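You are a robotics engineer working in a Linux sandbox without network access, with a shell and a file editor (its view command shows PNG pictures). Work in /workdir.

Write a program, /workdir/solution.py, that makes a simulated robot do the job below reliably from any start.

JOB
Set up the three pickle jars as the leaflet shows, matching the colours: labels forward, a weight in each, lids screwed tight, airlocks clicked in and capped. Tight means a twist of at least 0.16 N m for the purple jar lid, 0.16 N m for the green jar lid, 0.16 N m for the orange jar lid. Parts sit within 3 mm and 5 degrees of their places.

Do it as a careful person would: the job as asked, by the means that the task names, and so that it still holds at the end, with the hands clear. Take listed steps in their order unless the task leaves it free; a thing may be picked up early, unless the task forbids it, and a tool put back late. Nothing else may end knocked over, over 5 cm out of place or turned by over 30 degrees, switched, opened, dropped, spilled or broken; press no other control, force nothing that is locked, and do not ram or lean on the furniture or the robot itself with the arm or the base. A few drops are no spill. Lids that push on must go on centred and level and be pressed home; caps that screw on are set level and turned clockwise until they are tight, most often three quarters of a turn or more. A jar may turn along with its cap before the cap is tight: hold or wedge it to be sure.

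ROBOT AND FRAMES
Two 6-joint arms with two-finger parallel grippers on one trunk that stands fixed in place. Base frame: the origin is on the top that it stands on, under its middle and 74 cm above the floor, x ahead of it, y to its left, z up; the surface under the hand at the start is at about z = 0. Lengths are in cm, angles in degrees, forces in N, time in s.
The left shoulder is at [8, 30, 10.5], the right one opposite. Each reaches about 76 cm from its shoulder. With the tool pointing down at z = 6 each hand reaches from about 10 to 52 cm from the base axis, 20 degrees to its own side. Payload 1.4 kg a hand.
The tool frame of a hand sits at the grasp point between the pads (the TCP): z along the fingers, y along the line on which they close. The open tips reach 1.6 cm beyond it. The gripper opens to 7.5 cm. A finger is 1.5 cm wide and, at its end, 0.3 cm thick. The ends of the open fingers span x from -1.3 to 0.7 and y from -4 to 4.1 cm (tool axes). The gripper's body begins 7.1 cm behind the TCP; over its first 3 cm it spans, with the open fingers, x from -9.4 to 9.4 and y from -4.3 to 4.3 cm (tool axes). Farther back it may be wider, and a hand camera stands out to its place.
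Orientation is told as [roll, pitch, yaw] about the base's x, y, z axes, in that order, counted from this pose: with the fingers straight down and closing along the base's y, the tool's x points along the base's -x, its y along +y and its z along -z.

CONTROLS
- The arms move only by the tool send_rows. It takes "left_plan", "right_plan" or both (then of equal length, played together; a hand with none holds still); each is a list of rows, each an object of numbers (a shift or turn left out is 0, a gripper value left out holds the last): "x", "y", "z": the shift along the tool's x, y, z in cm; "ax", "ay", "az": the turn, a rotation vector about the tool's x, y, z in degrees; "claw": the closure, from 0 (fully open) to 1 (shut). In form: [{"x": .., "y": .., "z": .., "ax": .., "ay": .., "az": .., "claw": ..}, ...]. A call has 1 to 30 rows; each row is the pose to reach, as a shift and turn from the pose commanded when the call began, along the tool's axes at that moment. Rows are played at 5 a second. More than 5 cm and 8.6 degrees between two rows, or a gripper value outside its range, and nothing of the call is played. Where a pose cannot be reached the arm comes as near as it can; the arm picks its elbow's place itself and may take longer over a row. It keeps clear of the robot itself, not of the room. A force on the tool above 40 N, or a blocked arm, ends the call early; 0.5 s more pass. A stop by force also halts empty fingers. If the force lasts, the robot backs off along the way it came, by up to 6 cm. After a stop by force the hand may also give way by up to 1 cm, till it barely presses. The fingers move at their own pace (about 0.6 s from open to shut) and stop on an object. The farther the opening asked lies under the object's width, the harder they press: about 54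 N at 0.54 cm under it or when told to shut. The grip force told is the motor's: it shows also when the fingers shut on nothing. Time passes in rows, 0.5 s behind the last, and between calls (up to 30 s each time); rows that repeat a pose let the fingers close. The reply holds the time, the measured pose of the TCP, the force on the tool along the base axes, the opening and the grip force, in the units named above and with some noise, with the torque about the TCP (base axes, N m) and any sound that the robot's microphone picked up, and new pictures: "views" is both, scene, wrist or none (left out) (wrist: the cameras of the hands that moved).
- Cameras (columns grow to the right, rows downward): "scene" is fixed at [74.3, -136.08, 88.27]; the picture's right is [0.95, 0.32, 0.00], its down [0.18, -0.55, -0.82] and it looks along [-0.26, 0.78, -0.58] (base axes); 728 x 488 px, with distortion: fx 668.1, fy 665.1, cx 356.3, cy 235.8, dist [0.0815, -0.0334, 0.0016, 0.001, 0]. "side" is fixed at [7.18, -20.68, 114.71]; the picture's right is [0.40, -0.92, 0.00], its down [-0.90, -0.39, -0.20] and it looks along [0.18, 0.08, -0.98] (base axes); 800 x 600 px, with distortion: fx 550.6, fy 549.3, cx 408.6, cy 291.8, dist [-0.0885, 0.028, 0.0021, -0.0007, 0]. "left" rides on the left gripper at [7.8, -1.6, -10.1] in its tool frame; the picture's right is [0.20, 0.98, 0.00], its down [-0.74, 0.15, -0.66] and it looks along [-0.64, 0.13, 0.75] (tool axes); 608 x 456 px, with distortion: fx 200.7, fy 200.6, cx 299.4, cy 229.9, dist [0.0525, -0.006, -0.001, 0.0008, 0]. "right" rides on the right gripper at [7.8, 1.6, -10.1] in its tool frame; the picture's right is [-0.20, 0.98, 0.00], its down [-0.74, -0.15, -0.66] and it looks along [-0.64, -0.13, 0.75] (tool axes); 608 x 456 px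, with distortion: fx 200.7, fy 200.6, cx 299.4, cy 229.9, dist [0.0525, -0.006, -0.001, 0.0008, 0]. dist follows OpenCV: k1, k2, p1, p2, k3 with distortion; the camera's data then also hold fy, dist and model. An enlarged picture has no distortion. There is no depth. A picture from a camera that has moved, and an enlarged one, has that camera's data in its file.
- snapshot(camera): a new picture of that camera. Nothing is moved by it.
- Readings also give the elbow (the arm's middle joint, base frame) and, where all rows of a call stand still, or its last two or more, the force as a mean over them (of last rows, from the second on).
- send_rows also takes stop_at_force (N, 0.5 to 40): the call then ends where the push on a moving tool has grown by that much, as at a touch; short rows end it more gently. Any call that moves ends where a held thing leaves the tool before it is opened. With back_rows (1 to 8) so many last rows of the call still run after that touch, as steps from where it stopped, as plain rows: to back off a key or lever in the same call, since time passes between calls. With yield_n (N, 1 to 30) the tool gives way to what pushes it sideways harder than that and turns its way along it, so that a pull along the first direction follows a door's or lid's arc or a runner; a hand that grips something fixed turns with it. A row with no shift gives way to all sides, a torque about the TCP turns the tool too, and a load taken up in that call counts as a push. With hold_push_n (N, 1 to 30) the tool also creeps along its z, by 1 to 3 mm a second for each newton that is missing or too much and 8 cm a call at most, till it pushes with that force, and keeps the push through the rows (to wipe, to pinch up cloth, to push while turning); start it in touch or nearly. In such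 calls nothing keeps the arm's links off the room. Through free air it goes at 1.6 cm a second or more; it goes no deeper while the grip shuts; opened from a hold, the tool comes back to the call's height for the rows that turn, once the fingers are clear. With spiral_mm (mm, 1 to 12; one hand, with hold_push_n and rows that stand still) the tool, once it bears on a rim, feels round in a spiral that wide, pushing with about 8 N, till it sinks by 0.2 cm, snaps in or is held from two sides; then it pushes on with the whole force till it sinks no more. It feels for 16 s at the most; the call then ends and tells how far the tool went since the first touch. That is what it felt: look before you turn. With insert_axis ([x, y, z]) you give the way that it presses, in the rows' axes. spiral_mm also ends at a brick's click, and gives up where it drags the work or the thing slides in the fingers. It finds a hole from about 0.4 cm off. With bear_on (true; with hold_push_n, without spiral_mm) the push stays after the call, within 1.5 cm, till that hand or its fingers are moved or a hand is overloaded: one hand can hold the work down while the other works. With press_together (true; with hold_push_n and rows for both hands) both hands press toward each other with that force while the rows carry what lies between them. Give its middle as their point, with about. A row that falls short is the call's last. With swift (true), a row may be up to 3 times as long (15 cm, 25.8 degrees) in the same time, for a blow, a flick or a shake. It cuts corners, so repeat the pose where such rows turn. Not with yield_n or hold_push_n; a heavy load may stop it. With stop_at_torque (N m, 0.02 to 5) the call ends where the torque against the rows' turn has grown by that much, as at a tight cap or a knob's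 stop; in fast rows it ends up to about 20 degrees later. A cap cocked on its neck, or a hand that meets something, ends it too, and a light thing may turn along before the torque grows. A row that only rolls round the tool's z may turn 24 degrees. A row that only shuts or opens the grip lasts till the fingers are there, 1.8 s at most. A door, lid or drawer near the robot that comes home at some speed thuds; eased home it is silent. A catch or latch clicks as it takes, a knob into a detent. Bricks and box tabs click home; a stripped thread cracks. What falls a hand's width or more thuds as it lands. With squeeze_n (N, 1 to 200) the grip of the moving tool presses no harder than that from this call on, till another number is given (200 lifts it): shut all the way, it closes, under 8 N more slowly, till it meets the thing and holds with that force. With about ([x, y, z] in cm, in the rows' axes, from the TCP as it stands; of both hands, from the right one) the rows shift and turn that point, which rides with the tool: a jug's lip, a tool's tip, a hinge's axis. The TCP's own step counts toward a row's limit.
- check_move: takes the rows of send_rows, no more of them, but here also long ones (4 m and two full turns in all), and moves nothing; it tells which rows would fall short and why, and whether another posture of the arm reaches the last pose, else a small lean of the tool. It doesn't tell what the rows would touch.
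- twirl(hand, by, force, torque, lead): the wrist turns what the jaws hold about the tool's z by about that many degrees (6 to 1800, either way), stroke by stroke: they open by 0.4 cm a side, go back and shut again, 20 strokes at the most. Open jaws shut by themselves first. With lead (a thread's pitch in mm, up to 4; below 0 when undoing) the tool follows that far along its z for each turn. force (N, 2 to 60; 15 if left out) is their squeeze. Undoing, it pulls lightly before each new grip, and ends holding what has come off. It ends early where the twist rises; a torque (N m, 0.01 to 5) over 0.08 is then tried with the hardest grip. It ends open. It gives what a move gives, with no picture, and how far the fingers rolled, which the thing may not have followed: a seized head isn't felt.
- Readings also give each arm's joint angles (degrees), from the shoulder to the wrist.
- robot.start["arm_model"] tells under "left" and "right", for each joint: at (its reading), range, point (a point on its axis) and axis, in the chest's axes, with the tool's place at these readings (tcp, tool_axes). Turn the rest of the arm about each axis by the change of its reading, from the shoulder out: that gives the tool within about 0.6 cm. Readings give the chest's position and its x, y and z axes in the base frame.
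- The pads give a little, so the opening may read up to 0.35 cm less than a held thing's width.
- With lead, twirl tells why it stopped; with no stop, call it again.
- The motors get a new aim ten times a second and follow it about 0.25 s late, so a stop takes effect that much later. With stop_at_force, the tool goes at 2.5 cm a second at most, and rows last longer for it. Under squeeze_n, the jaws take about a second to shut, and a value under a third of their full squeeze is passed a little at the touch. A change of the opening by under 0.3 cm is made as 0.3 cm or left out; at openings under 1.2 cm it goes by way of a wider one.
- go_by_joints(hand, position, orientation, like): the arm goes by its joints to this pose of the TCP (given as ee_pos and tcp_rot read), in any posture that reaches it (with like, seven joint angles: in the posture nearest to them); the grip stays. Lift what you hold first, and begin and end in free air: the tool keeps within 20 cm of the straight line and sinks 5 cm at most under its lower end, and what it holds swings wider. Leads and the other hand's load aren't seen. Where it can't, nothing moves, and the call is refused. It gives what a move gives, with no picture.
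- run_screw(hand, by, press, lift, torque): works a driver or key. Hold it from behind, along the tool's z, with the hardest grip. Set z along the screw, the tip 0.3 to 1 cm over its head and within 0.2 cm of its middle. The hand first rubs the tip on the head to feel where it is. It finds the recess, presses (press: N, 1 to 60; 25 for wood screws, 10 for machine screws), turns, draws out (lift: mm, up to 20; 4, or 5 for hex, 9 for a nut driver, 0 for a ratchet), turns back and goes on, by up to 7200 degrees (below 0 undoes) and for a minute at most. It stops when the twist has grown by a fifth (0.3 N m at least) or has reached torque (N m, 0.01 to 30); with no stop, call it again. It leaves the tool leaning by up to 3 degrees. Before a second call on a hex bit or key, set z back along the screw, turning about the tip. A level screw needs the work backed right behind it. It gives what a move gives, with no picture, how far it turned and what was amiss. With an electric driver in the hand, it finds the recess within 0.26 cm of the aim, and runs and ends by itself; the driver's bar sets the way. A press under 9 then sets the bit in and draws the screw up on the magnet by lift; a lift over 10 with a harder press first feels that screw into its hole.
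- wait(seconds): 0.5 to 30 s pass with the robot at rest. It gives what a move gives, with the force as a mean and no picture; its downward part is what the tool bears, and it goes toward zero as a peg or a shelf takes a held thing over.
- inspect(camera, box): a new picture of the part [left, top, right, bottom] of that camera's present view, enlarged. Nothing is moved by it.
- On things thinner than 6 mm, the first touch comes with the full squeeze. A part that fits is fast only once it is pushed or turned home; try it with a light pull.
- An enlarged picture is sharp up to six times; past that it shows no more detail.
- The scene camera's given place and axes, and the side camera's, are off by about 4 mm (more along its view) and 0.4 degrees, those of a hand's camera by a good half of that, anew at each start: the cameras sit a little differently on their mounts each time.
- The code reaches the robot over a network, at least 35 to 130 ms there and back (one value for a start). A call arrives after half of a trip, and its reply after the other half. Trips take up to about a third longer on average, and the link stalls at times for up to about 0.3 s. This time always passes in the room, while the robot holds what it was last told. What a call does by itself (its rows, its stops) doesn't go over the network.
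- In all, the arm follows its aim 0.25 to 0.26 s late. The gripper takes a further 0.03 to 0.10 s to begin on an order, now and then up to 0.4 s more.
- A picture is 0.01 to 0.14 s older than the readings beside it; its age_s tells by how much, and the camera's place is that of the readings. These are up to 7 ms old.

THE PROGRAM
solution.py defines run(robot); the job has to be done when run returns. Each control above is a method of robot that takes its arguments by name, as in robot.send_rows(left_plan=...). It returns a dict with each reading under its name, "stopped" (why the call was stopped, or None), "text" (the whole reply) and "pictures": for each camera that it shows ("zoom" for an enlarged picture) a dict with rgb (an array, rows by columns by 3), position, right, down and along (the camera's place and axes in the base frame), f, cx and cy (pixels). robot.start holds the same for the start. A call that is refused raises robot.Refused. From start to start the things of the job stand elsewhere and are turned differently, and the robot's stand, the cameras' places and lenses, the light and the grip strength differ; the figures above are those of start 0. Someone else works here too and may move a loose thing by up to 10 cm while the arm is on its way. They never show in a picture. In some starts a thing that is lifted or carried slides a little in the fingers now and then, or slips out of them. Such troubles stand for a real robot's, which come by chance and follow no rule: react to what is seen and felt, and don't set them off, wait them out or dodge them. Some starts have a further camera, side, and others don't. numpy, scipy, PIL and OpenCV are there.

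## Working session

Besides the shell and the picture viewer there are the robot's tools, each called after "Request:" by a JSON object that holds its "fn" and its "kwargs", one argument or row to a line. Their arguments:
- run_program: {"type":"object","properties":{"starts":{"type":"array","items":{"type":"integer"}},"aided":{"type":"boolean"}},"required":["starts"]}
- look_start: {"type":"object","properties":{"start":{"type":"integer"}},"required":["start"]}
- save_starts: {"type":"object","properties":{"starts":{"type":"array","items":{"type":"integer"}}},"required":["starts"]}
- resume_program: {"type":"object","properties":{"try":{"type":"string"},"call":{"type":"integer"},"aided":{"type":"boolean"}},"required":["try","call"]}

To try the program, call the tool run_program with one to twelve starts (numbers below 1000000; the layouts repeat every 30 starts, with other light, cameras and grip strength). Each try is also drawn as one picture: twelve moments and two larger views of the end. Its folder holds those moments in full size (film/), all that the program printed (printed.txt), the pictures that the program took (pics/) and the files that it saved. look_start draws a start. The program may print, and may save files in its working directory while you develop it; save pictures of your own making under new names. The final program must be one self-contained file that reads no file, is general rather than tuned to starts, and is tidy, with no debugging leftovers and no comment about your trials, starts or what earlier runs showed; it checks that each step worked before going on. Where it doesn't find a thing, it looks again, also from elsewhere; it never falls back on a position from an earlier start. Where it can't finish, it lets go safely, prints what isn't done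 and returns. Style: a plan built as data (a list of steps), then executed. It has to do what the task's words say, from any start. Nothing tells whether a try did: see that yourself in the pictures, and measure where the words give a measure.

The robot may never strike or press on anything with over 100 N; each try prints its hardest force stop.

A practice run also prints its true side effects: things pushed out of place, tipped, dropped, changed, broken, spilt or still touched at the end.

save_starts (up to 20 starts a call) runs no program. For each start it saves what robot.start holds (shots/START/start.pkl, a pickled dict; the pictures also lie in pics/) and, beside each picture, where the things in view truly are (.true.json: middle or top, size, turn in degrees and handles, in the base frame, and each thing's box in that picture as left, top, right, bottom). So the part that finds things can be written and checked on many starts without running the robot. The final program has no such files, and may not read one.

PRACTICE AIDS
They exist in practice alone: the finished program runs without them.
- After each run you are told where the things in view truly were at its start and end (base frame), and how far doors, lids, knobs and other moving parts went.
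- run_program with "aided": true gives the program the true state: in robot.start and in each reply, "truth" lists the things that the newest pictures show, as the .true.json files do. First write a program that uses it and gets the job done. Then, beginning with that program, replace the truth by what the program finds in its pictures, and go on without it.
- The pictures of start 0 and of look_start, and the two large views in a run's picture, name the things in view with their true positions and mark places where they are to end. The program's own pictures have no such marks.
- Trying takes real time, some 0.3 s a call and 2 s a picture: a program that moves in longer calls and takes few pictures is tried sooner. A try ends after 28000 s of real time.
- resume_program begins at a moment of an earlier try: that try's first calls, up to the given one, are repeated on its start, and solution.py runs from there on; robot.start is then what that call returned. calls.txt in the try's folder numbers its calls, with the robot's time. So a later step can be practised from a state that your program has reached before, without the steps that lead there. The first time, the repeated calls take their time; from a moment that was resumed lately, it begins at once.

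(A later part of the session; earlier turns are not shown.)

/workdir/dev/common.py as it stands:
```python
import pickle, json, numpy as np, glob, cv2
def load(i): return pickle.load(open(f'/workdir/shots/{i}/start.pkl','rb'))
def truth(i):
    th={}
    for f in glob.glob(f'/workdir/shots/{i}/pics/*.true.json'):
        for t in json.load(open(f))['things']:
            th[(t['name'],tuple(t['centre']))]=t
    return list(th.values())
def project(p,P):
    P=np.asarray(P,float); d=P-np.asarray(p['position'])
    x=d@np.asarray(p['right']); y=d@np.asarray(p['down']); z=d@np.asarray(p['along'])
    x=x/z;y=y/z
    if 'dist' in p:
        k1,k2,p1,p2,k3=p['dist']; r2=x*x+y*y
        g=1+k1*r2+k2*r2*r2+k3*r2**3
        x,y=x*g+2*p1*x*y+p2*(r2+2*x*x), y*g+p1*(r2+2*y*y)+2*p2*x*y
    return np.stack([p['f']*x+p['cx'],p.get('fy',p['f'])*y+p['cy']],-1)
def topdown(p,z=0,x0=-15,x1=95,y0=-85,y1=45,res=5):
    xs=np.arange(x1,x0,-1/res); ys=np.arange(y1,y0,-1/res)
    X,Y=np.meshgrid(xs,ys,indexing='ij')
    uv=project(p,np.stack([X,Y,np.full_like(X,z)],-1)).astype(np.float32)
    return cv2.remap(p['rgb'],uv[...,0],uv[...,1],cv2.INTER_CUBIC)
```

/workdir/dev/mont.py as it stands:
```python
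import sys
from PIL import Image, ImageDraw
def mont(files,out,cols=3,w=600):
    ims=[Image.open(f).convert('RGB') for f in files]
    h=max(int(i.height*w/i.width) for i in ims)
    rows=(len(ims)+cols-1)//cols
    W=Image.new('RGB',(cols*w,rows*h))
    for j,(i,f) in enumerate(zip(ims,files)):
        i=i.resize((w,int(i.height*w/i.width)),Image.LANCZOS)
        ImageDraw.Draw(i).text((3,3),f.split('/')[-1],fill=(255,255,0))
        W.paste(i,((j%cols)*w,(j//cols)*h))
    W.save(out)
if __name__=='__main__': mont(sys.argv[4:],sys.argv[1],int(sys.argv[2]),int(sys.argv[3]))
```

View /tmp/a.png

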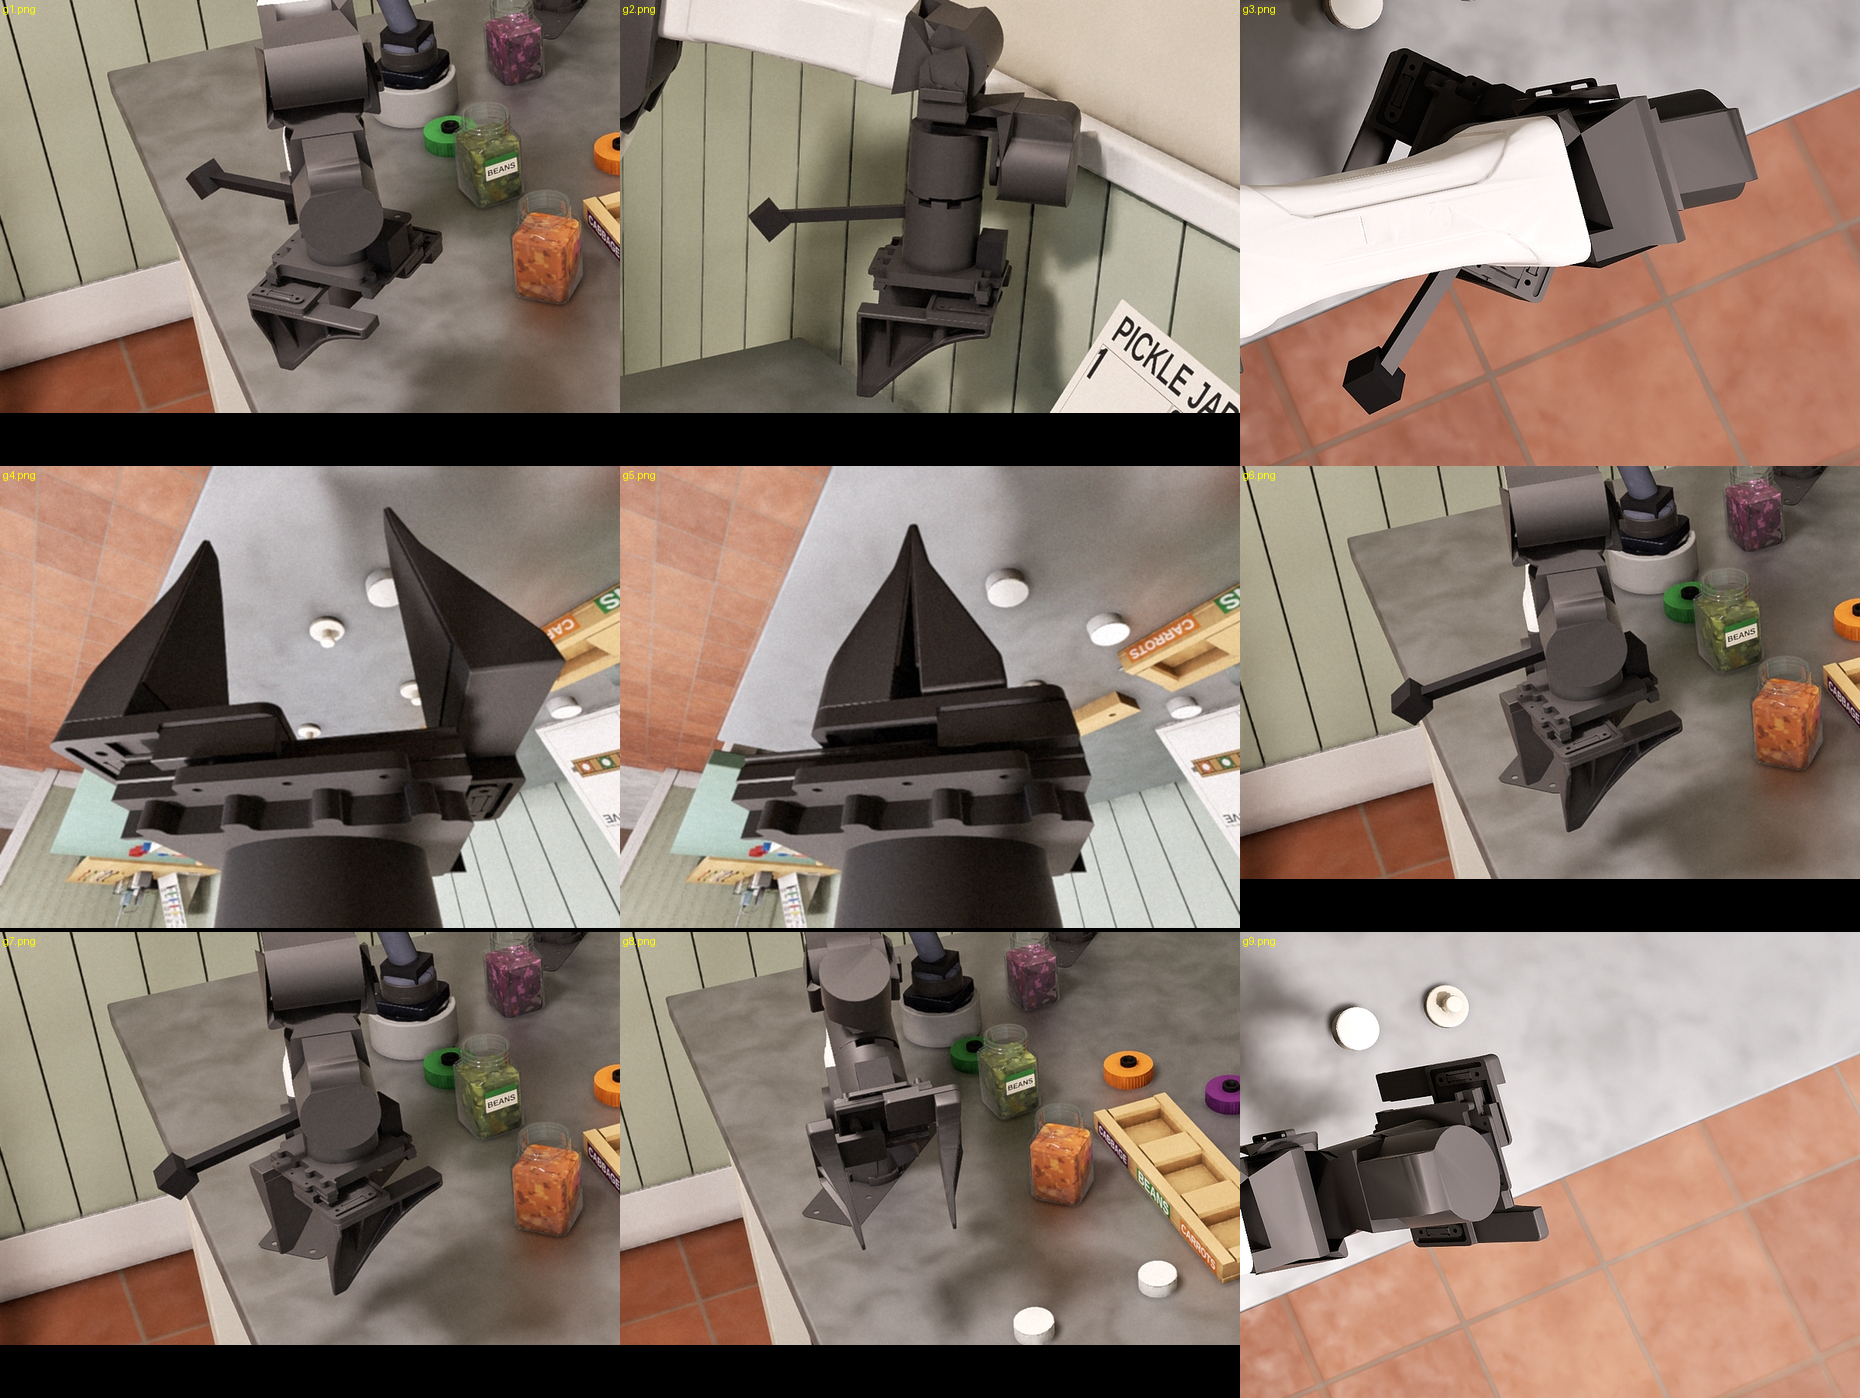

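```bash
cd /workdir; cat > dev/kin.py <<'E'
import numpy as np, math, pickle
from scipy.spatial.transform import Rotation as Rot
DOWN=np.diag([-1.0,1.0,-1.0])
X,Y,Z=np.eye(3)
def rot(axis,deg): return Rot.from_rotvec(np.asarray(axis,float)*math.radians(deg)).as_matrix()
def pose(R,p):
    T=np.eye(4); T[:3,:3]=R; T[:3,3]=p; return T
def inv(T): return pose(T[:3,:3].T,-T[:3,:3].T@T[:3,3])
def rvec(R): return Rot.from_matrix(R).as_rotvec(degrees=True)
def rmat(v): return Rot.from_rotvec(v,degrees=True).as_matrix()
def from_reading(pos,rpy): return pose(Rot.from_euler('xyz',rpy,degrees=True).as_matrix()@DOWN,pos)
def tool(p,yaw=0,tilt=0,roll=0): return pose(rot(Z,yaw)@rot(Y,-tilt)@DOWN@rot(Z,roll),p)
L1,L2,L4,L5,OFF,BEND=26.4,25.22,7.4,16.62,4.4,13.78
LO=np.array([-148,-88,2,-88,-88,-118.]);HI=np.array([173,118,175,88,88,118.])
BASE={'left':np.array([6,30,10.5]),'right':np.array([6,-30,10.5])}
def fk(hand,q):
    R1=rot(Z,q[0]); a=np.radians([q[1],q[1]+q[2]-BEND,q[1]+q[2]+q[3]])
    p=np.array([2+np.sin(a)@[L1,L2,L4],0,np.cos(a)@[L1,L2,L4]])
    R=R1@rot(Y,q[1]+q[2]+q[3])@rot(X,q[4])@rot(Z,q[5])
    return pose(R,BASE[hand]+R1@p+R@[OFF,0,L5])
def ik(hand,T,margin=0):
    R=T[:3,:3]; w=T[:3,3]-R@[OFF,0,L5]-BASE[hand]
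    q1=math.degrees(math.atan2(w[1],w[0])); M=rot(Z,-q1)@R
    q5=math.degrees(math.asin(-M[1,2])); pit=math.atan2(M[0,2],M[2,2])%(2*math.pi); q6=math.degrees(math.atan2(M[1,0],M[1,1]))
    r=math.hypot(w[0],w[1])-2-L4*math.sin(pit); z=w[2]-L4*math.cos(pit)
    c=(r*r+z*z-L1*L1-L2*L2)/(2*L1*L2)
    if abs(c)>1: return None
    b=math.acos(c); q2=math.degrees(math.atan2(r,z)-math.atan2(L2*math.sin(b),L1+L2*c)); q3=math.degrees(b)+BEND
    q=np.array([q1,q2,q3,math.degrees(pit)-q2-q3,q5,q6])
    return q if (q>=LO+margin).all() and (q<=HI-margin).all() else None
def qread(hand,r):
    j=np.array(r[hand+'_joint angles']); s=1 if hand=='right' else -1
    return np.array([s*j[0],j[1],j[3],j[4],s*(j[5]-90),s*j[6]])
class Arm:
    def __init__(s,robot,hand,log):
        s.robot,s.hand,s.log=robot,hand,log; s.take(robot.start); s.cmd=s.T.copy()
    def take(s,r):
        s.r=r; s.T=from_reading(r[s.hand+'_ee_pos'],r[s.hand+'_tcp_rot']); s.q=qread(s.hand,r)
    def send(s,poses,claw=None,**kw):
        for k in range(0,len(poses),30):
            rows=[]
            for T in poses[k:k+30]:
                D=inv(s.cmd)@T; v=rvec(D[:3,:3])
                row=dict(zip(('x','y','z','ax','ay','az'),map(float,[*D[:3,3],*v])))
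                if claw is not None: row['claw']=claw
                rows.append(row)
            r=s.robot.send_rows(**{s.hand+'_plan':rows},**kw)
            s.cmd=poses[k:k+30][-1].copy(); s.take(r)
            s.log.append(dict(hand=s.hand,cmd=s.cmd.copy(),T=s.T.copy(),q=s.q.copy(),r={k:v for k,v in r.items() if k!='pictures'}))
            extra=[l for l in r['text'].split('\n') if not l.startswith(('t:','left_','right_','chest','right joints allow','left joints allow'))]
            if r['stopped'] or extra: print('  !',r['stopped'],extra)
            if r['stopped']: s.cmd=s.T.copy(); break
        return r
    def line(s,T,step=3,turn=6,**kw):
        D=T[:3,3]-s.cmd[:3,3]; v=rvec(s.cmd[:3,:3].T@T[:3,:3])
        n=max(1,math.ceil(max(np.linalg.norm(D)/step,np.linalg.norm(v)/turn)))
        return s.send([pose(s.cmd[:3,:3]@rmat(v*k/n),s.cmd[:3,3]+D*k/n) for k in range(1,n+1)],**kw)
    def joints(s,T,**kw):
        q0=ik(s.hand,s.cmd,-3); q1=ik(s.hand,T) if T.shape==(4,4) else T
        assert q1 is not None,'no ik'
        n=1
        while True:
            P=[fk(s.hand,q0+(q1-q0)*k/n) for k in range(n+1)]
            if all(np.linalg.norm(a[:3,3]-b[:3,3])<4.5 and np.linalg.norm(rvec(a[:3,:3].T@b[:3,:3]))<8 for a,b in zip(P,P[1:])): break
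            n+=1
        return s.send(P[1:],**kw)
    def shot(s,name,box=None,cam=None):
        cam=cam or s.hand
        r=s.robot.snapshot(camera=cam) if box is None else s.robot.inspect(camera=cam,box=[int(b) for b in box])
        p=r['pictures'][cam if box is None else 'zoom']
        p=dict(p,T=s.T.copy(),q=s.q.copy(),cmd=s.cmd.copy(),truth=r.get('truth'),cam=cam,hand=s.hand,width=s.r[s.hand+'_grip_width'])
        pickle.dump(p,open(name+'.pkl','wb'))
        from PIL import Image
        Image.fromarray(p['rgb']).save(name+'.png')
        return p
E
cat > /tmp/k.py <<'E'
import sys; sys.path.insert(0,'/workdir/dev')
from common import *; from kin import *
np.set_printoptions(precision=2,suppress=True)
for i in (0,5,11):
  s=load(i)
  for h in ('left','right'):
    T=from_reading(s[h+'_ee_pos'],s[h+'_tcp_rot']); q=qread(h,s)
    print(h,q,ik(h,T),np.abs(fk(h,q)-T).max())
# reach map: min tilt for (r,z) with roll 0
print('rows z, cols r; tilt range')
for roll in (0,90):
  print('roll',roll)
  for z in (1,3,6,9,11,13,15,17,19,22,25,30):
    o=[]
    for r in (12,16,20,25,30,35,40,45,50,55,60,65,70):
        ts=[t for t in range(-60,100) if ik('right',tool([6+r,-30,z],0,t,roll),2) is not None]
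        o.append('%3d..%-3d'%(ts[0],ts[-1]) if ts else '   -    ')
    print('%2d'%z,' '.join(o))
E
python3 /tmp/k.py
```

```text
left [-0.2 24.9 72.5 82.3  0.3 -0.5] [-0.24 24.88 72.62 82.21  0.3  -0.44] 0.036180457032090274
right [-54.5   2.3 101.   76.6   0.4 -54.2] [-54.49   2.29 101.02  76.48   0.4  -54.19] 0.02957095033310253
left [-12.1  24.5  73.1  82.3   0.2 -11.8] [-12.13  24.52  73.12  82.2    0.27 -11.83] 0.04755162423266057
right [ 0.2 24.8 72.8 82.2 -0.2  0.4] [ 0.24 24.81 72.86 82.12 -0.2   0.44] 0.03531339312553783
left [-0.3 24.9 72.6 82.3  0.3 -0.4] [-0.25 24.88 72.66 82.27  0.3  -0.45] 0.02506876532505231
right [12.1 24.5 73.2 82.  -0.3 11.9] [12.11 24.45 73.38 81.89 -0.35 11.91] 0.046968142801116386
rows z, cols r; tilt range
roll 0
 1 -60..42  -55..50  -46..50  -37..56  -28..64  -20..77  -12..80   -3..83    8..88   19..92   30..98   42..99   55..99 
 3 -60..44  -50..53  -42..56  -33..60  -25..67  -18..80  -10..83   -1..86    9..90   21..94   32..99   43..99   56..99 
 6 -48..47  -40..56  -34..66  -27..66  -20..72  -13..85   -6..87    2..90   12..93   23..97   34..99   45..99   58..99 
 9 -32..51  -29..59  -25..69  -20..74  -14..78   -8..90   -2..91    6..93   15..96   26..99   37..99   48..99   60..99 
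11 -21..54  -21..62  -19..71  -15..79  -10..82   -5..93    1..94    8..96   17..99   28..99   39..99   49..99   62..99 
13 -10..57  -13..65  -12..74  -10..84   -6..86   -1..97    4..97   11..99   20..99   30..99   41..99   51..99   63..99 
15   0..59   -5..68   -6..76   -5..88   -2..90    2..99    8..99   14..99   23..99   33..99   43..99   53..99   65..99 
17   9..59    3..71    0..79    0..93    3..95    6..99   11..99   17..99   25..99   35..99   45..99   56..99   67..99 
19  17..59   10..74    6..83    5..98    7..99   10..99   14..99   20..99   28..99   38..99   48..99   58..99   70..99 
22  27..59   19..79   15..88   13..99   13..99   16..99   20..99   25..99   33..99   42..99   52..99   62..99   73..99 
25  35..59   27..83   23..94   20..99   20..99   22..99   25..99   30..99   38..99   47..99   56..99   66..99   77..99 
30  46..59   39..83   34..99   31..99   30..99   32..99   34..99   40..99   47..99   55..99   64..99   73..99   85..99 
roll 90
 1 -59..99  -51..93  -45..41  -37..47  -30..56  -24..70  -17..74  -10..78   -1..83    9..89   21..96   32..99   46..99 
 3 -52..99  -45..93  -40..47  -33..51  -27..59  -21..73  -15..77   -8..81    0..85   10..91   22..97   34..99   47..99 
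 6 -38..99  -35..93  -31..56  -27..57  -22..63  -16..78  -11..81   -4..84    3..88   13..93   24..99   36..99   49..99 
 9 -21..99  -23..93  -22..65  -20..64  -16..69  -12..83   -6..85    0..88    7..92   16..96   27..99   38..99   51..99 
11 -10..99  -15..93  -16..69  -15..69  -12..73   -8..86   -3..88    2..91    9..94   18..99   29..99   40..99   52..99 
13   0..42   -7..79  -10..72  -10..74   -8..77   -5..90    0..91    5..93   11..96   20..99   31..99   42..99   54..99 
15   9..39    0..76   -4..75   -5..78   -4..81   -1..93    3..94    8..96   14..99   23..99   33..99   44..99   56..99 
17  19..35    7..74    2..78    0..83    1..86    3..97    6..97   11..99   17..99   25..99   35..99   46..99   58..99 
19    -      14..72    8..81    5..87    5..90    6..99    9..99   14..99   20..99   28..99   38..99   48..99   61..99 
22    -      23..69   16..86   12..94   11..98   12..99   15..99   18..99   24..99   32..99   42..99   52..99   64..99 
25    -      31..66   23..92   19..99   17..99   18..99   20..99   23..99   29..99   37..99   46..99   56..99   68..99 
30    -      47..57   34..99   29..99   27..99   27..99   28..99   32..99   37..99   45..99   54..99   64..99   76..99 
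```

```bash
cd /workdir; cat > solution.py <<'E'
import sys, os, time
sys.path.insert(0,'/workdir/dev')
from kin import *
from common import project
np.set_printoptions(precision=2,suppress=True)
def run(robot):
    log=[]; A=Arm(robot,'right',log)
    P=robot.start['pictures']
    def zoom(name,cam,c,half):
        p=P[cam] if cam in('side','scene') else A.shot(name+'_full')
        uv=project(p,np.array(c,float)); d=np.linalg.norm(np.array(c)-p['position']); h=half*p['f']/d
        H,W=p['rgb'].shape[:2]
        return A.shot(name,[max(0,uv[0]-h*1.33),max(0,uv[1]-h),min(W,uv[0]+h*1.33),min(H,uv[1]+h)],cam)
    def err(tag): 
        D=inv(A.cmd)@A.T
        print(tag,'q',A.q,'dp',A.T[:3,3]-A.cmd[:3,3],'dr',rvec(D[:3,:3]),'F',A.r['right_contact_force'])
    def best(p,yaw,roll,tmin=0):
        for t in range(tmin,90):
            T=tool(p,yaw,t,roll)
            if ik('right',T,3) is not None: return T
    try:
        zoom('rack_side','side',[40,-23,2],13)
        zoom('rack_scene','scene',[40,-23,2],13)
        A.joints(tool([30,-55,25],-45,50,0))
        for i,(roll,claw) in enumerate(((0,0),(90,0),(0,1))):
            A.joints(tool([50,-50,25],-25,90,roll),claw=claw); robot.wait(seconds=1)
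            err('g'); c=A.T[:3,3]-10*A.T[:3,2]
            zoom(f'grip{i}_side','side',c,13); zoom(f'grip{i}_scene','scene',c,13)
        A.joints(tool([40,-30,22],0,30,0),claw=0)
        k=0
        for p in ([33,-16,14],[40,-23,14],[47,-30,14],[40,-23,7]):
            az=math.degrees(math.atan2(p[1]+30,p[0]-6))
            for dy,roll,tm in ((0,0,0),(0,-60,0),(0,60,0),(0,105,0),(0,0,25),(35,0,25),(-35,0,25),(0,0,0)):
                if p[2]<10 and tm: continue
                T=best(p,az+dy,roll,tm)
                A.joints(T); err(k); A.shot(f'r{k:02d}'); k+=1
            A.joints(best([p[0],p[1],18],az,0))
        for name,c,z,half,yaw in (('lid',[26.4,-3.7,1.2],9,4,None),('jar',[27.1,-27.2,5],15,7,None),('cap',[41.7,-39,0.8],6,3.5,None),('wt',[38,-55.8,1.2],6,3.5,None),('air',[53.1,-20.4,1.5],8,5,None)):
            az=math.degrees(math.atan2(c[1]+30,c[0]-6))
            A.joints(best([c[0],c[1],20],az,0)); A.joints(best([c[0],c[1],z],az,0)); err(name)
            zoom(name+'_w','right',c,half)
            A.joints(best([c[0],c[1],20],az,0))
        A.joints(tool([30,-55,25],-45,50,0))
        for name,c,half in (('lid',[26.4,-3.7,1.2],6),('jar',[27.1,-27.2,5],7),('jarb',[15.3,-13.6,5],7),('cap',[41.7,-39,0.8],5),('wt',[53.6,-46.8,1.2],5),('air',[76.5,-48.5,1.5],5)):
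            zoom(name+'_side','side',c,half);zoom(name+'_scene','scene',c,half)
    finally:
        pickle.dump(log,open('log.pkl','wb'))
E
```

```text
(no output)
```

Request:
{"fn": "run_program", "kwargs": {
  "starts": [0,30],
  "aided": true
}}

```text
start 0: the program ran to its end; ended at 131 s after 116 calls; force stops 0; side effects: none; picture: runs/005_start0/film.png
truly, at the start (base frame, cm): jar of cabbage middle [8.0, 10.7, 4.7], turned 140.0 degrees; pickle weight middle [53.6, -46.8, 1.2], turned 169.0 degrees; airlock cap middle [63.4, -26.2, 0.8], turned 118.0 degrees; jar of beans middle [15.3, -13.6, 4.7], turned 51.0 degrees; pickle weight middle [38.0, -55.8, 1.2], turned -143.0 degrees; airlock cap middle [41.7, -39.0, 0.8], turned -31.0 degrees; jar of carrots middle [27.1, -27.2, 4.7], turned -179.0 degrees; pickle weight middle [63.5, -63.9, 1.2], turned 16.0 degrees; airlock cap middle [32.8, -49.0, 0.8], turned 42.0 degrees; purple jar lid middle [39.6, -5.2, 1.2], turned -95.0 degrees; purple airlock middle [70.7, -60.4, 1.5], turned -75.0 degrees; green jar lid middle [7.3, -6.1, 1.2], turned -118.0 degrees; green airlock middle [53.1, -20.4, 1.5], turned -85.0 degrees; orange jar lid middle [26.4, -3.7, 1.2], turned -146.0 degrees; orange airlock middle [76.5, -48.5, 1.5], turned -142.0 degrees; leaflet middle [67.4, -5.4, 13.3], turned -55.0 degrees
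truly, at the end (base frame, cm): jar of cabbage middle [8.0, 10.7, 4.7], turned 140.0 degrees; pickle weight middle [53.6, -46.8, 1.2], turned 169.0 degrees; airlock cap middle [63.4, -26.2, 0.8], turned 118.0 degrees; jar of beans middle [15.3, -13.6, 4.7], turned 51.0 degrees; pickle weight middle [38.0, -55.8, 1.2], turned -143.0 degrees; airlock cap middle [41.7, -39.0, 0.8], turned -31.0 degrees; jar of carrots middle [27.1, -27.2, 4.7], turned -179.0 degrees; pickle weight middle [63.5, -63.9, 1.2], turned 16.0 degrees; airlock cap middle [32.8, -49.0, 0.8], turned 42.0 degrees; purple jar lid middle [39.6, -5.2, 1.2], turned -95.0 degrees; purple airlock middle [70.7, -60.4, 1.5], turned -75.0 degrees; green jar lid middle [7.3, -6.1, 1.2], turned -118.0 degrees; green airlock middle [53.1, -20.4, 1.5], turned -85.0 degrees; orange jar lid middle [26.4, -3.7, 1.2], turned -146.0 degrees; orange airlock middle [76.5, -48.5, 1.5], turned -142.0 degrees; leaflet middle [67.4, -5.4, 13.3], turned -55.0 degrees
0.23] F [3.5, 1.5, 0.8]
10 q [ 5.7 22.7 73.8 83.5  0.1 53.8] dp [ 0.11 -0.05  0.04] dr [-0.   -0.1  -0.27] F [-1.9, -0.3, -0.7]
11 q [ 4.4 14.8 84.2 81.1  0.1 97.6] dp [ 0.01 -0.05  0.05] dr [ 0.1  -0.1  -0.17] F [2.3, 0.0, 2.0]
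12 q [11.4  3.1 98.7 53.8 -0.1  0.3] dp [-0.15 -0.1   0.02] dr [0.02 0.6  0.49] F [1.0, 0.0, 0.5]
13 q [  8.6   5.7  95.6  58.3 -14.7 -35.2] dp [ 0.25 -0.02 -0.  ] dr [0.41 0.   0.03] F [1.4, 0.1, 1.8]
14 q [14.6  5.3 95.9 58.5 14.6 35. ] dp [-0.03  0.02  0.  ] dr [-0.37  0.2  -0.15] F [1.6, 0.2, -0.3]
15 q [11.6 26.5 67.8 84.5  0.2  0.3] dp [ 0.1  -0.03  0.14] dr [ 0.21 -0.2   0.33] F [-1.5, 0.0, -1.6]
16 q [-0.2 35.7 53.6 82.9  0.1  0.1] dp [-0.29 -0.18 -0.15] dr [0.14 0.2  0.3 ] F [-5.8, -0.6, -2.5]
17 q [  5.   34.2  56.6  84.3   0.2 -54.6] dp [ 0.09 -0.05 -0.1 ] dr [-0.21 -0.17  0.41] F [-3.1, 0.5, -1.3]
18 q [-5.2 33.9 56.8 84.2 -0.4 54.4] dp [ 0.05 -0.06 -0.06] dr [ 0.02 -0.07 -0.4 ] F [1.3, 0.5, 1.6]
19 q [-6.3 28.3 66.3 83.8 -0.2 98.4] dp [-0.06 -0.08 -0.2 ] dr [ 0.43 -0.01 -0.29] F [3.6, 0.7, 0.9]
20 q [ 0.  17.4 82.1 55.8  0.   0.2] dp [ 0.09  0.03 -0.08] dr [0.03 0.3  0.27] F [3.2, -0.5, 0.6]
21 q [ -2.6  19.5  78.4  61.5 -14.6 -34.4] dp [ 0.07 -0.13  0.13] dr [ 0.61 -0.1   0.45] F [-2.4, 0.7, -1.3]
22 q [ 2.6 19.8 78.3 61.6 14.8 34.4] dp [ 0.04  0.01 -0.03] dr [-0.15 -0.   -0.54] F [-2.2, 0.6, -1.1]
23 q [ 0.  35.9 52.8 83.1  0.3  0.4] dp [-0.06 -0.01  0.02] dr [ 0.26 -0.2   0.4 ] F [3.8, -0.6, 1.5]
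24 q [11.3 27.1 83.9 69.2  0.  -0.2] dp [-0.1  -0.26 -0.18] dr [-0.    0.2   0.13] F [1.2, 1.3, 0.2]
25 q [ 17.5  22.8  89.6  67.8  -0.1 -53.8] dp [-0.07  0.   -0.01] dr [-0.3   0.1   0.43] F [1.0, 0.0, -0.1]
26 q [ 5.9 22.8 89.5 67.8  0.  53.8] dp [-0.05  0.05  0.02] dr [ 0.2   0.2  -0.37] F [-1.2, 0.5, -1.7]
27 q [ 4.3 15.9 98.8 65.7  0.  97.4] dp [ 0.01 -0.1   0.07] dr [ 0.4  -0.   -0.17] F [2.0, 0.8, 0.0]
28 q [11.6 27.  83.4 69.5 -0.1  0.4] dp [-0.05  0.03  0.04] dr [-0.1  -0.1   0.43] F [2.1, 0.9, 0.9]
lid q [52.3 22.5 85.5 71.7 -0.1  0.1] dp [-0.25 -0.18 -0.03] dr [-0.1 -0.3 -0.1] F [-0.3, 0.0, 0.7]
jar q [  7.1  -3.6 102.3  81.3   0.    0. ] dp [-0.19 -0.17  0.04] dr [0.   0.   0.46] F [0.2, 0.9, 1.8]
cap q [-13.9  32.   77.8  69.9  -0.1   0.2] dp [0.03 0.22 0.14] dr [-0.1  -0.3  -0.05] F [-0.2, -1.3, 0.8]
wt q [-39.1  43.1  59.7  77.1  -0.1  -0.2] dp [-0.21  0.02  0.17] dr [-0.1  -0.1  -0.08] F [-0.8, 0.1, 0.1]
air q [11.6 55.8 31.2 82.6 -0.1  0. ] dp [-0.1   0.06  0.17] dr [-0.11 -0.3  -0.08] F [-3.9, -0.3, -1.8]

start 30: the program ran to its end; ended at 140 s after 116 calls; force stops 0; side effects: none; picture: runs/005_start30/film.png
truly, at the start (base frame, cm): jar of cabbage middle [8.0, 10.7, 4.7], turned 140.0 degrees; pickle weight middle [53.6, -46.8, 1.2], turned 169.0 degrees; airlock cap middle [63.4, -26.2, 0.8], turned 118.0 degrees; jar of beans middle [15.3, -13.6, 4.7], turned 51.0 degrees; pickle weight middle [38.0, -55.8, 1.2], turned -143.0 degrees; airlock cap middle [41.7, -39.0, 0.8], turned -31.0 degrees; jar of carrots middle [27.1, -27.2, 4.7], turned -179.0 degrees; pickle weight middle [63.5, -63.9, 1.2], turned 16.0 degrees; airlock cap middle [32.8, -49.0, 0.8], turned 42.0 degrees; purple jar lid middle [39.6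, -5.2, 1.2], turned -95.0 degrees; purple airlock middle [70.7, -60.4, 1.5], turned -75.0 degrees; green jar lid middle [7.3, -6.1, 1.2], turned -118.0 degrees; green airlock middle [53.1, -20.4, 1.5], turned -85.0 degrees; orange jar lid middle [26.4, -3.7, 1.2], turned -146.0 degrees; orange airlock middle [76.5, -48.5, 1.5], turned -142.0 degrees; leaflet middle [67.4, -5.4, 13.3], turned -55.0 degrees
truly, at the end (base frame, cm): jar of cabbage middle [8.0, 10.7, 4.7], turned 140.0 degrees; pickle weight middle [53.6, -46.8, 1.2], turned 169.0 degrees; airlock cap middle [63.4, -26.2, 0.8], turned 118.0 degrees; jar of beans middle [15.3, -13.6, 4.7], turned 51.0 degrees; pickle weight middle [38.0, -55.8, 1.2], turned -143.0 degrees; airlock cap middle [41.7, -39.0, 0.8], turned -31.0 degrees; jar of carrots middle [27.1, -27.2, 4.7], turned -179.0 degrees; pickle weight middle [63.5, -63.9, 1.2], turned 16.0 degrees; airlock cap middle [32.8, -49.0, 0.8], turned 42.0 degrees; purple jar lid middle [39.6, -5.2, 1.2], turned -95.0 degrees; purple airlock middle [70.7, -60.4, 1.5], turned -75.0 degrees; green jar lid middle [7.3, -6.1, 1.2], turned -118.0 degrees; green airlock middle [53.1, -20.4, 1.5], turned -85.0 degrees; orange jar lid middle [26.4, -3.7, 1.2], turned -146.0 degrees; orange airlock middle [76.5, -48.5, 1.5], turned -142.0 degrees; leaflet middle [67.4, -5.4, 13.3], turned -55.0 degrees
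.0, 0.8, 1.7]
10 q [ 5.8 22.6 74.  83.5  0.2 54. ] dp [-0.03 -0.03 -0.01] dr [ 0.2  -0.1  -0.27] F [2.1, 0.2, 0.8]
11 q [ 4.6 15.2 84.  81.2  0.2 97.8] dp [ 0.05  0.   -0.06] dr [ 0.3  -0.3  -0.07] F [2.0, 0.2, -0.4]
12 q [11.6  3.3 98.7 53.6  0.1  0.1] dp [-0.04 -0.07 -0.04] dr [0.1  0.6  0.21] F [1.8, -0.3, 1.4]
13 q [  8.5   5.3  96.   58.2 -14.9 -35.3] dp [ 0.1  -0.04  0.04] dr [ 0.41 -0.2   0.03] F [-2.8, 0.2, -1.8]
14 q [14.4  5.4 95.8 58.5 14.5 34.8] dp [-0.02 -0.04 -0.01] dr [-0.35  0.3  -0.33] F [2.4, 1.1, 1.4]
15 q [11.6 26.5 68.2 84.2  0.1  0.2] dp [ 0.04 -0.03  0.02] dr [ 0.11 -0.2   0.33] F [-3.5, -0.6, -1.4]
16 q [ 0.  36.5 51.8 83.9 -0.1  0.3] dp [-0.07  0.05  0.06] dr [-0.06  0.2   0.3 ] F [-3.7, -1.0, -1.4]
17 q [  5.1  33.7  57.4  84.    0.1 -54.7] dp [-0.06  0.01 -0.16] dr [-0.22 -0.19  0.21] F [3.2, 0.6, 0.7]
18 q [-5.1 34.1 56.3 84.7 -0.3 54.5] dp [0.01 0.01 0.04] dr [ 0.12 -0.07 -0.4 ] F [2.3, 0.2, 0.6]
19 q [-6.2 28.3 66.  84.1 -0.3 98.2] dp [-0.03  0.03 -0.08] dr [ 0.34  0.   -0.59] F [3.2, -0.2, 0.1]
20 q [-0.1 17.4 82.1 56.2  0.1  0.5] dp [-0.05 -0.06 -0.13] dr [0.09 0.7  0.64] F [2.2, -1.2, 1.6]
21 q [ -2.6  19.7  78.3  61.6 -14.7 -34.8] dp [ 0.05 -0.06  0.05] dr [ 0.3  0.  -0. ] F [-3.3, -0.1, -1.4]
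22 q [ 2.5 19.7 78.5 61.5 14.6 34.6] dp [ 0.02  0.01 -0.04] dr [-0.28  0.1  -0.18] F [-1.8, -0.6, -2.1]
23 q [ 0.  36.6 51.8 83.5  0.2  0.3] dp [ 0.09 -0.03  0.  ] dr [ 0.24 -0.1   0.3 ] F [-4.8, 0.0, -2.0]
24 q [11.5 27.2 83.1 69.7 -0.1  0. ] dp [ 0.   -0.02  0.08] dr [-0.1   0.1   0.03] F [3.6, 1.0, 0.0]
25 q [ 17.5  22.8  89.7  67.7  -0.2 -53.7] dp [-0.09  0.02 -0.01] dr [-0.3  -0.    0.53] F [3.2, 1.0, 0.4]
26 q [ 5.6 22.9 89.5 67.7 -0.1 53.7] dp [ 0.05 -0.04  0.02] dr [ 0.    0.1  -0.37] F [-0.3, 0.9, -0.3]
27 q [ 4.3 15.8 99.3 65.2 -0.1 97.4] dp [-0.05 -0.01 -0.05] dr [ 0.2   0.1  -0.37] F [-1.3, 1.0, -0.5]
28 q [11.4 27.3 83.1 69.5 -0.2  0.3] dp [ 0.08 -0.05  0.02] dr [-0.2  -0.1   0.53] F [-1.2, -0.3, -0.1]
lid q [52.1 22.9 84.6 72.1  0.  -0.1] dp [ 0.01 -0.11  0.13] dr [ 0.  -0.4  0.1] F [0.6, -0.3, 0.8]
jar q [  7.2  -3.3 101.8  81.5   0.   -0.2] dp [-0.08 -0.15  0.17] dr [0.   0.   0.16] F [-0.9, -0.3, 0.2]
cap q [-14.2  32.3  77.3  70.2   0.    0. ] dp [ 0.08 -0.04  0.2 ] dr [ 0.   -0.2   0.05] F [0.2, -0.6, 0.9]
wt q [-38.9  43.6  58.6  77.7   0.1  -0.2] dp [-0.04  0.02  0.27] dr [ 0.1  -0.1  -0.18] F [1.5, -1.1, 0.7]
air q [11.4 55.3 32.1 82.3 -0.2 -0.3] dp [-0.17 -0.08  0.17] dr [-0.13 -0.3  -0.18] F [-0.3, -0.2, 1.0]
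```

```bash
cd /workdir/runs; ls; for d in 005* 006*; do ls -l --time-style=full-iso $d/rack_side.png $d/air_scene.png; done; cat 005*/printed.txt
```

```text
003_start0
004_start0
005_start0
005_start30
-rw-r--r-- 1 agent agent 446814 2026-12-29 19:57:10.844909010 +0000 005_start0/air_scene.png
-rw-r--r-- 1 agent agent 559271 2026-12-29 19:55:14.152904088 +0000 005_start0/rack_side.png
-rw-r--r-- 1 agent agent 426085 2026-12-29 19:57:16.416909245 +0000 005_start30/air_scene.png
-rw-r--r-- 1 agent agent 483879 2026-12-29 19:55:14.116904086 +0000 005_start30/rack_side.png
g q [-24.   -4.1 125.  -30.5   1.   -0.3] dp [-0.08  0.09 -0.11] dr [-0.    0.3  -0.26] F [-0.3, 0.6, 1.4]
g q [-32.    0.5 130.9 -41.2  -6.7  89.6] dp [ 0.02 -0.07  0.09] dr [ 0.2 -0.3 -0.4] F [0.1, 1.1, 1.2]
g q [-24.4  -3.8 124.9 -31.2   0.3   0.2] dp [ 0.03  0.   -0.03] dr [-0.4  -0.1   0.17] F [0.1, -0.4, -0.6]
0 q [27.5 17.6 80.3 82.  -0.2  0.1] dp [0.23 0.23 0.2 ] dr [-0.2  -0.1   0.01] F [-2.1, -1.2, -1.5]
1 q [ 34.   12.6  87.3  80.4  -0.2 -53.1] dp [-0.07  0.02 -0.02] dr [-0.3  -0.    0.31] F [2.7, 2.1, 0.6]
2 q [20.4 12.5 87.4 80.3 -0.1 52.8] dp [ 0.03 -0.15 -0.05] dr [ 0.1   0.2  -0.29] F [-1.6, -0.2, -1.1]
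3 q [19.1  5.6 95.3 79.3 -0.1 96.4] dp [0.07 0.05 0.02] dr [ 0.2   0.1  -0.29] F [2.0, 0.6, 0.2]
4 q [ 27.4  -6.5 108.3  53.4   0.1   0.1] dp [-0.1  -0.06 -0.09] dr [0.05 0.2  0.1 ] F [-1.3, -0.5, 0.5]
5 q [ 23.8  -3.9 105.5  58.1 -14.9 -35.6] dp [ 0.1  -0.02 -0.05] dr [0.49 0.   0.19] F [-1.6, 0.6, -1.4]
6 q [ 30.6  -3.8 105.2  58.4  14.6  35.2] dp [ 0.08  0.01 -0.01] dr [-0.42  0.3  -0.26] F [-2.0, -1.1, -1.9]
7 q [27.3 16.8 81.6 81.2  0.2  0.2] dp [ 0.15 -0.09  0.08] dr [ 0.2  -0.4   0.31] F [-3.6, -1.4, -1.9]
8 q [11.6 26.2 68.4 84.4  0.1  0.2] dp [-0.14 -0.05  0.08] dr [0.1  0.1  0.23] F [-3.6, -0.6, -2.4]
9 q [ 17.5  23.   73.5  83.9   0.1 -53.9] dp [ 0.03 -0.04 -0.04] dr [-0.3   0.4   0.23] F [3.5, 1.5, 0.8]
10 q [ 5.7 22.7 73.8 83.5  0.1 53.8] dp [ 0.11 -0.05  0.04] dr [-0.   -0.1  -0.27] F [-1.9, -0.3, -0.7]
11 q [ 4.4 14.8 84.2 81.1  0.1 97.6] dp [ 0.01 -0.05  0.05] dr [ 0.1  -0.1  -0.17] F [2.3, 0.0, 2.0]
12 q [11.4  3.1 98.7 53.8 -0.1  0.3] dp [-0.15 -0.1   0.02] dr [0.02 0.6  0.49] F [1.0, 0.0, 0.5]
13 q [  8.6   5.7  95.6  58.3 -14.7 -35.2] dp [ 0.25 -0.02 -0.  ] dr [0.41 0.   0.03] F [1.4, 0.1, 1.8]
14 q [14.6  5.3 95.9 58.5 14.6 35. ] dp [-0.03  0.02  0.  ] dr [-0.37  0.2  -0.15] F [1.6, 0.2, -0.3]
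15 q [11.6 26.5 67.8 84.5  0.2  0.3] dp [ 0.1  -0.03  0.14] dr [ 0.21 -0.2   0.33] F [-1.5, 0.0, -1.6]
16 q [-0.2 35.7 53.6 82.9  0.1  0.1] dp [-0.29 -0.18 -0.15] dr [0.14 0.2  0.3 ] F [-5.8, -0.6, -2.5]
17 q [  5.   34.2  56.6  84.3   0.2 -54.6] dp [ 0.09 -0.05 -0.1 ] dr [-0.21 -0.17  0.41] F [-3.1, 0.5, -1.3]
18 q [-5.2 33.9 56.8 84.2 -0.4 54.4] dp [ 0.05 -0.06 -0.06] dr [ 0.02 -0.07 -0.4 ] F [1.3, 0.5, 1.6]
19 q [-6.3 28.3 66.3 83.8 -0.2 98.4] dp [-0.06 -0.08 -0.2 ] dr [ 0.43 -0.01 -0.29] F [3.6, 0.7, 0.9]
20 q [ 0.  17.4 82.1 55.8  0.   0.2] dp [ 0.09  0.03 -0.08] dr [0.03 0.3  0.27] F [3.2, -0.5, 0.6]
21 q [ -2.6  19.5  78.4  61.5 -14.6 -34.4] dp [ 0.07 -0.13  0.13] dr [ 0.61 -0.1   0.45] F [-2.4, 0.7, -1.3]
22 q [ 2.6 19.8 78.3 61.6 14.8 34.4] dp [ 0.04  0.01 -0.03] dr [-0.15 -0.   -0.54] F [-2.2, 0.6, -1.1]
23 q [ 0.  35.9 52.8 83.1  0.3  0.4] dp [-0.06 -0.01  0.02] dr [ 0.26 -0.2   0.4 ] F [3.8, -0.6, 1.5]
24 q [11.3 27.1 83.9 69.2  0.  -0.2] dp [-0.1  -0.26 -0.18] dr [-0.    0.2   0.13] F [1.2, 1.3, 0.2]
25 q [ 17.5  22.8  89.6  67.8  -0.1 -53.8] dp [-0.07  0.   -0.01] dr [-0.3   0.1   0.43] F [1.0, 0.0, -0.1]
26 q [ 5.9 22.8 89.5 67.8  0.  53.8] dp [-0.05  0.05  0.02] dr [ 0.2   0.2  -0.37] F [-1.2, 0.5, -1.7]
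27 q [ 4.3 15.9 98.8 65.7  0.  97.4] dp [ 0.01 -0.1   0.07] dr [ 0.4  -0.   -0.17] F [2.0, 0.8, 0.0]
28 q [11.6 27.  83.4 69.5 -0.1  0.4] dp [-0.05  0.03  0.04] dr [-0.1  -0.1   0.43] F [2.1, 0.9, 0.9]
lid q [52.3 22.5 85.5 71.7 -0.1  0.1] dp [-0.25 -0.18 -0.03] dr [-0.1 -0.3 -0.1] F [-0.3, 0.0, 0.7]
jar q [  7.1  -3.6 102.3  81.3   0.    0. ] dp [-0.19 -0.17  0.04] dr [0.   0.   0.46] F [0.2, 0.9, 1.8]
cap q [-13.9  32.   77.8  69.9  -0.1   0.2] dp [0.03 0.22 0.14] dr [-0.1  -0.3  -0.05] F [-0.2, -1.3, 0.8]
wt q [-39.1  43.1  59.7  77.1  -0.1  -0.2] dp [-0.21  0.02  0.17] dr [-0.1  -0.1  -0.08] F [-0.8, 0.1, 0.1]
air q [11.6 55.8 31.2 82.6 -0.1  0. ] dp [-0.1   0.06  0.17] dr [-0.11 -0.3  -0.08] F [-3.9, -0.3, -1.8]
g q [-24.3  -4.2 125.  -30.7   0.5  -0.1] dp [-0.13  0.01 -0.09] dr [-0.1   0.19 -0.05] F [-1.6, -0.4, 0.6]
g q [-32.    0.5 131.1 -41.2  -6.8  89.8] dp [-0.01 -0.04 -0.06] dr [ 0.4 -0.2 -0.2] F [0.3, 0.1, 1.3]
g q [-24.2  -3.6 124.6 -31.    0.7   0.2] dp [ 0.1  -0.07 -0.03] dr [-0.1   0.01  0.2 ] F [0.2, 0.5, -0.9]
0 q [27.5 16.9 81.5 81.3  0.  -0.3] dp [0.09 0.07 0.09] dr [-0.   -0.3  -0.29] F [-2.3, -1.4, -0.7]
1 q [ 34.   12.8  87.1  80.4   0.  -52.8] dp [ 0.03 -0.   -0.04] dr [-0.2   0.2   0.61] F [-0.1, -0.7, -0.8]
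2 q [20.8 12.7 87.2 80.4  0.2 53. ] dp [ 0.02 -0.05 -0.05] dr [ 0.3  -0.   -0.39] F [2.3, 1.1, 0.8]
3 q [19.1  5.5 95.4 79.3 -0.1 96.6] dp [ 0.05  0.01 -0.  ] dr [ 0.2  -0.   -0.09] F [1.8, 0.1, 1.4]
4 q [ 27.3  -6.2 107.9  53.8   0.2   0.2] dp [-0.04 -0.09 -0.04] dr [0.23 0.5  0.28] F [1.2, 0.9, 0.8]
5 q [ 23.8  -4.  105.3  58.2 -15.  -35.5] dp [ 0.11 -0.02  0.05] dr [ 0.53 -0.2   0.28] F [0.8, 0.9, 0.0]
6 q [ 30.9  -3.8 105.2  58.6  15.1  35.4] dp [ 0.01 -0.05  0.02] dr [-0.17  0.1  -0.36] F [-2.0, -1.0, -1.6]
7 q [27.4 16.9 81.6 81.4  0.2  0.3] dp [ 0.05 -0.04  0.06] dr [ 0.2  -0.1   0.31] F [-2.9, -0.8, -1.1]
8 q [11.6 26.2 68.5 84.2  0.1  0.1] dp [-0.09 -0.08  0.06] dr [ 0.1  -0.1   0.13] F [-4.0, -1.3, -2.6]
9 q [ 17.5  22.9  73.7  83.8   0.1 -53.7] dp [ 0.   -0.04 -0.04] dr [-0.2   0.3   0.33] F [3.0, 0.8, 1.7]
10 q [ 5.8 22.6 74.  83.5  0.2 54. ] dp [-0.03 -0.03 -0.01] dr [ 0.2  -0.1  -0.27] F [2.1, 0.2, 0.8]
11 q [ 4.6 15.2 84.  81.2  0.2 97.8] dp [ 0.05  0.   -0.06] dr [ 0.3  -0.3  -0.07] F [2.0, 0.2, -0.4]
12 q [11.6  3.3 98.7 53.6  0.1  0.1] dp [-0.04 -0.07 -0.04] dr [0.1  0.6  0.21] F [1.8, -0.3, 1.4]
13 q [  8.5   5.3  96.   58.2 -14.9 -35.3] dp [ 0.1  -0.04  0.04] dr [ 0.41 -0.2   0.03] F [-2.8, 0.2, -1.8]
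14 q [14.4  5.4 95.8 58.5 14.5 34.8] dp [-0.02 -0.04 -0.01] dr [-0.35  0.3  -0.33] F [2.4, 1.1, 1.4]
15 q [11.6 26.5 68.2 84.2  0.1  0.2] dp [ 0.04 -0.03  0.02] dr [ 0.11 -0.2   0.33] F [-3.5, -0.6, -1.4]
16 q [ 0.  36.5 51.8 83.9 -0.1  0.3] dp [-0.07  0.05  0.06] dr [-0.06  0.2   0.3 ] F [-3.7, -1.0, -1.4]
17 q [  5.1  33.7  57.4  84.    0.1 -54.7] dp [-0.06  0.01 -0.16] dr [-0.22 -0.19  0.21] F [3.2, 0.6, 0.7]
18 q [-5.1 34.1 56.3 84.7 -0.3 54.5] dp [0.01 0.01 0.04] dr [ 0.12 -0.07 -0.4 ] F [2.3, 0.2, 0.6]
19 q [-6.2 28.3 66.  84.1 -0.3 98.2] dp [-0.03  0.03 -0.08] dr [ 0.34  0.   -0.59] F [3.2, -0.2, 0.1]
20 q [-0.1 17.4 82.1 56.2  0.1  0.5] dp [-0.05 -0.06 -0.13] dr [0.09 0.7  0.64] F [2.2, -1.2, 1.6]
21 q [ -2.6  19.7  78.3  61.6 -14.7 -34.8] dp [ 0.05 -0.06  0.05] dr [ 0.3  0.  -0. ] F [-3.3, -0.1, -1.4]
22 q [ 2.5 19.7 78.5 61.5 14.6 34.6] dp [ 0.02  0.01 -0.04] dr [-0.28  0.1  -0.18] F [-1.8, -0.6, -2.1]
23 q [ 0.  36.6 51.8 83.5  0.2  0.3] dp [ 0.09 -0.03  0.  ] dr [ 0.24 -0.1   0.3 ] F [-4.8, 0.0, -2.0]
24 q [11.5 27.2 83.1 69.7 -0.1  0. ] dp [ 0.   -0.02  0.08] dr [-0.1   0.1   0.03] F [3.6, 1.0, 0.0]
25 q [ 17.5  22.8  89.7  67.7  -0.2 -53.7] dp [-0.09  0.02 -0.01] dr [-0.3  -0.    0.53] F [3.2, 1.0, 0.4]
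26 q [ 5.6 22.9 89.5 67.7 -0.1 53.7] dp [ 0.05 -0.04  0.02] dr [ 0.    0.1  -0.37] F [-0.3, 0.9, -0.3]
27 q [ 4.3 15.8 99.3 65.2 -0.1 97.4] dp [-0.05 -0.01 -0.05] dr [ 0.2   0.1  -0.37] F [-1.3, 1.0, -0.5]
28 q [11.4 27.3 83.1 69.5 -0.2  0.3] dp [ 0.08 -0.05  0.02] dr [-0.2  -0.1   0.53] F [-1.2, -0.3, -0.1]
lid q [52.1 22.9 84.6 72.1  0.  -0.1] dp [ 0.01 -0.11  0.13] dr [ 0.  -0.4  0.1] F [0.6, -0.3, 0.8]
jar q [  7.2  -3.3 101.8  81.5   0.   -0.2] dp [-0.08 -0.15  0.17] dr [0.   0.   0.16] F [-0.9, -0.3, 0.2]
cap q [-14.2  32.3  77.3  70.2   0.    0. ] dp [ 0.08 -0.04  0.2 ] dr [ 0.   -0.2   0.05] F [0.2, -0.6, 0.9]
wt q [-38.9  43.6  58.6  77.7   0.1  -0.2] dp [-0.04  0.02  0.27] dr [ 0.1  -0.1  -0.18] F [1.5, -1.1, 0.7]
air q [11.4 55.3 32.1 82.3 -0.2 -0.3] dp [-0.17 -0.08  0.17] dr [-0.13 -0.3  -0.18] F [-0.3, -0.2, 1.0]ls: cannot access '006*/rack_side.png': No such file or directory
ls: cannot access '006*/air_scene.png': No such file or directory
```

```bash
cd /workdir/runs/005_start0; python3 /workdir/dev/mont.py /tmp/a.png 3 608 r00.png r01.png r03.png r08.png r12.png r13.png r16.png r24.png r27.png;  python3 /workdir/dev/mont.py /tmp/b.png 3 608 lid_w.png jar_w.png cap_w.png wt_w.png air_w.png jar_side.png jarb_side.png air_side.png jarb_scene.png
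```

```text
(no output)
```

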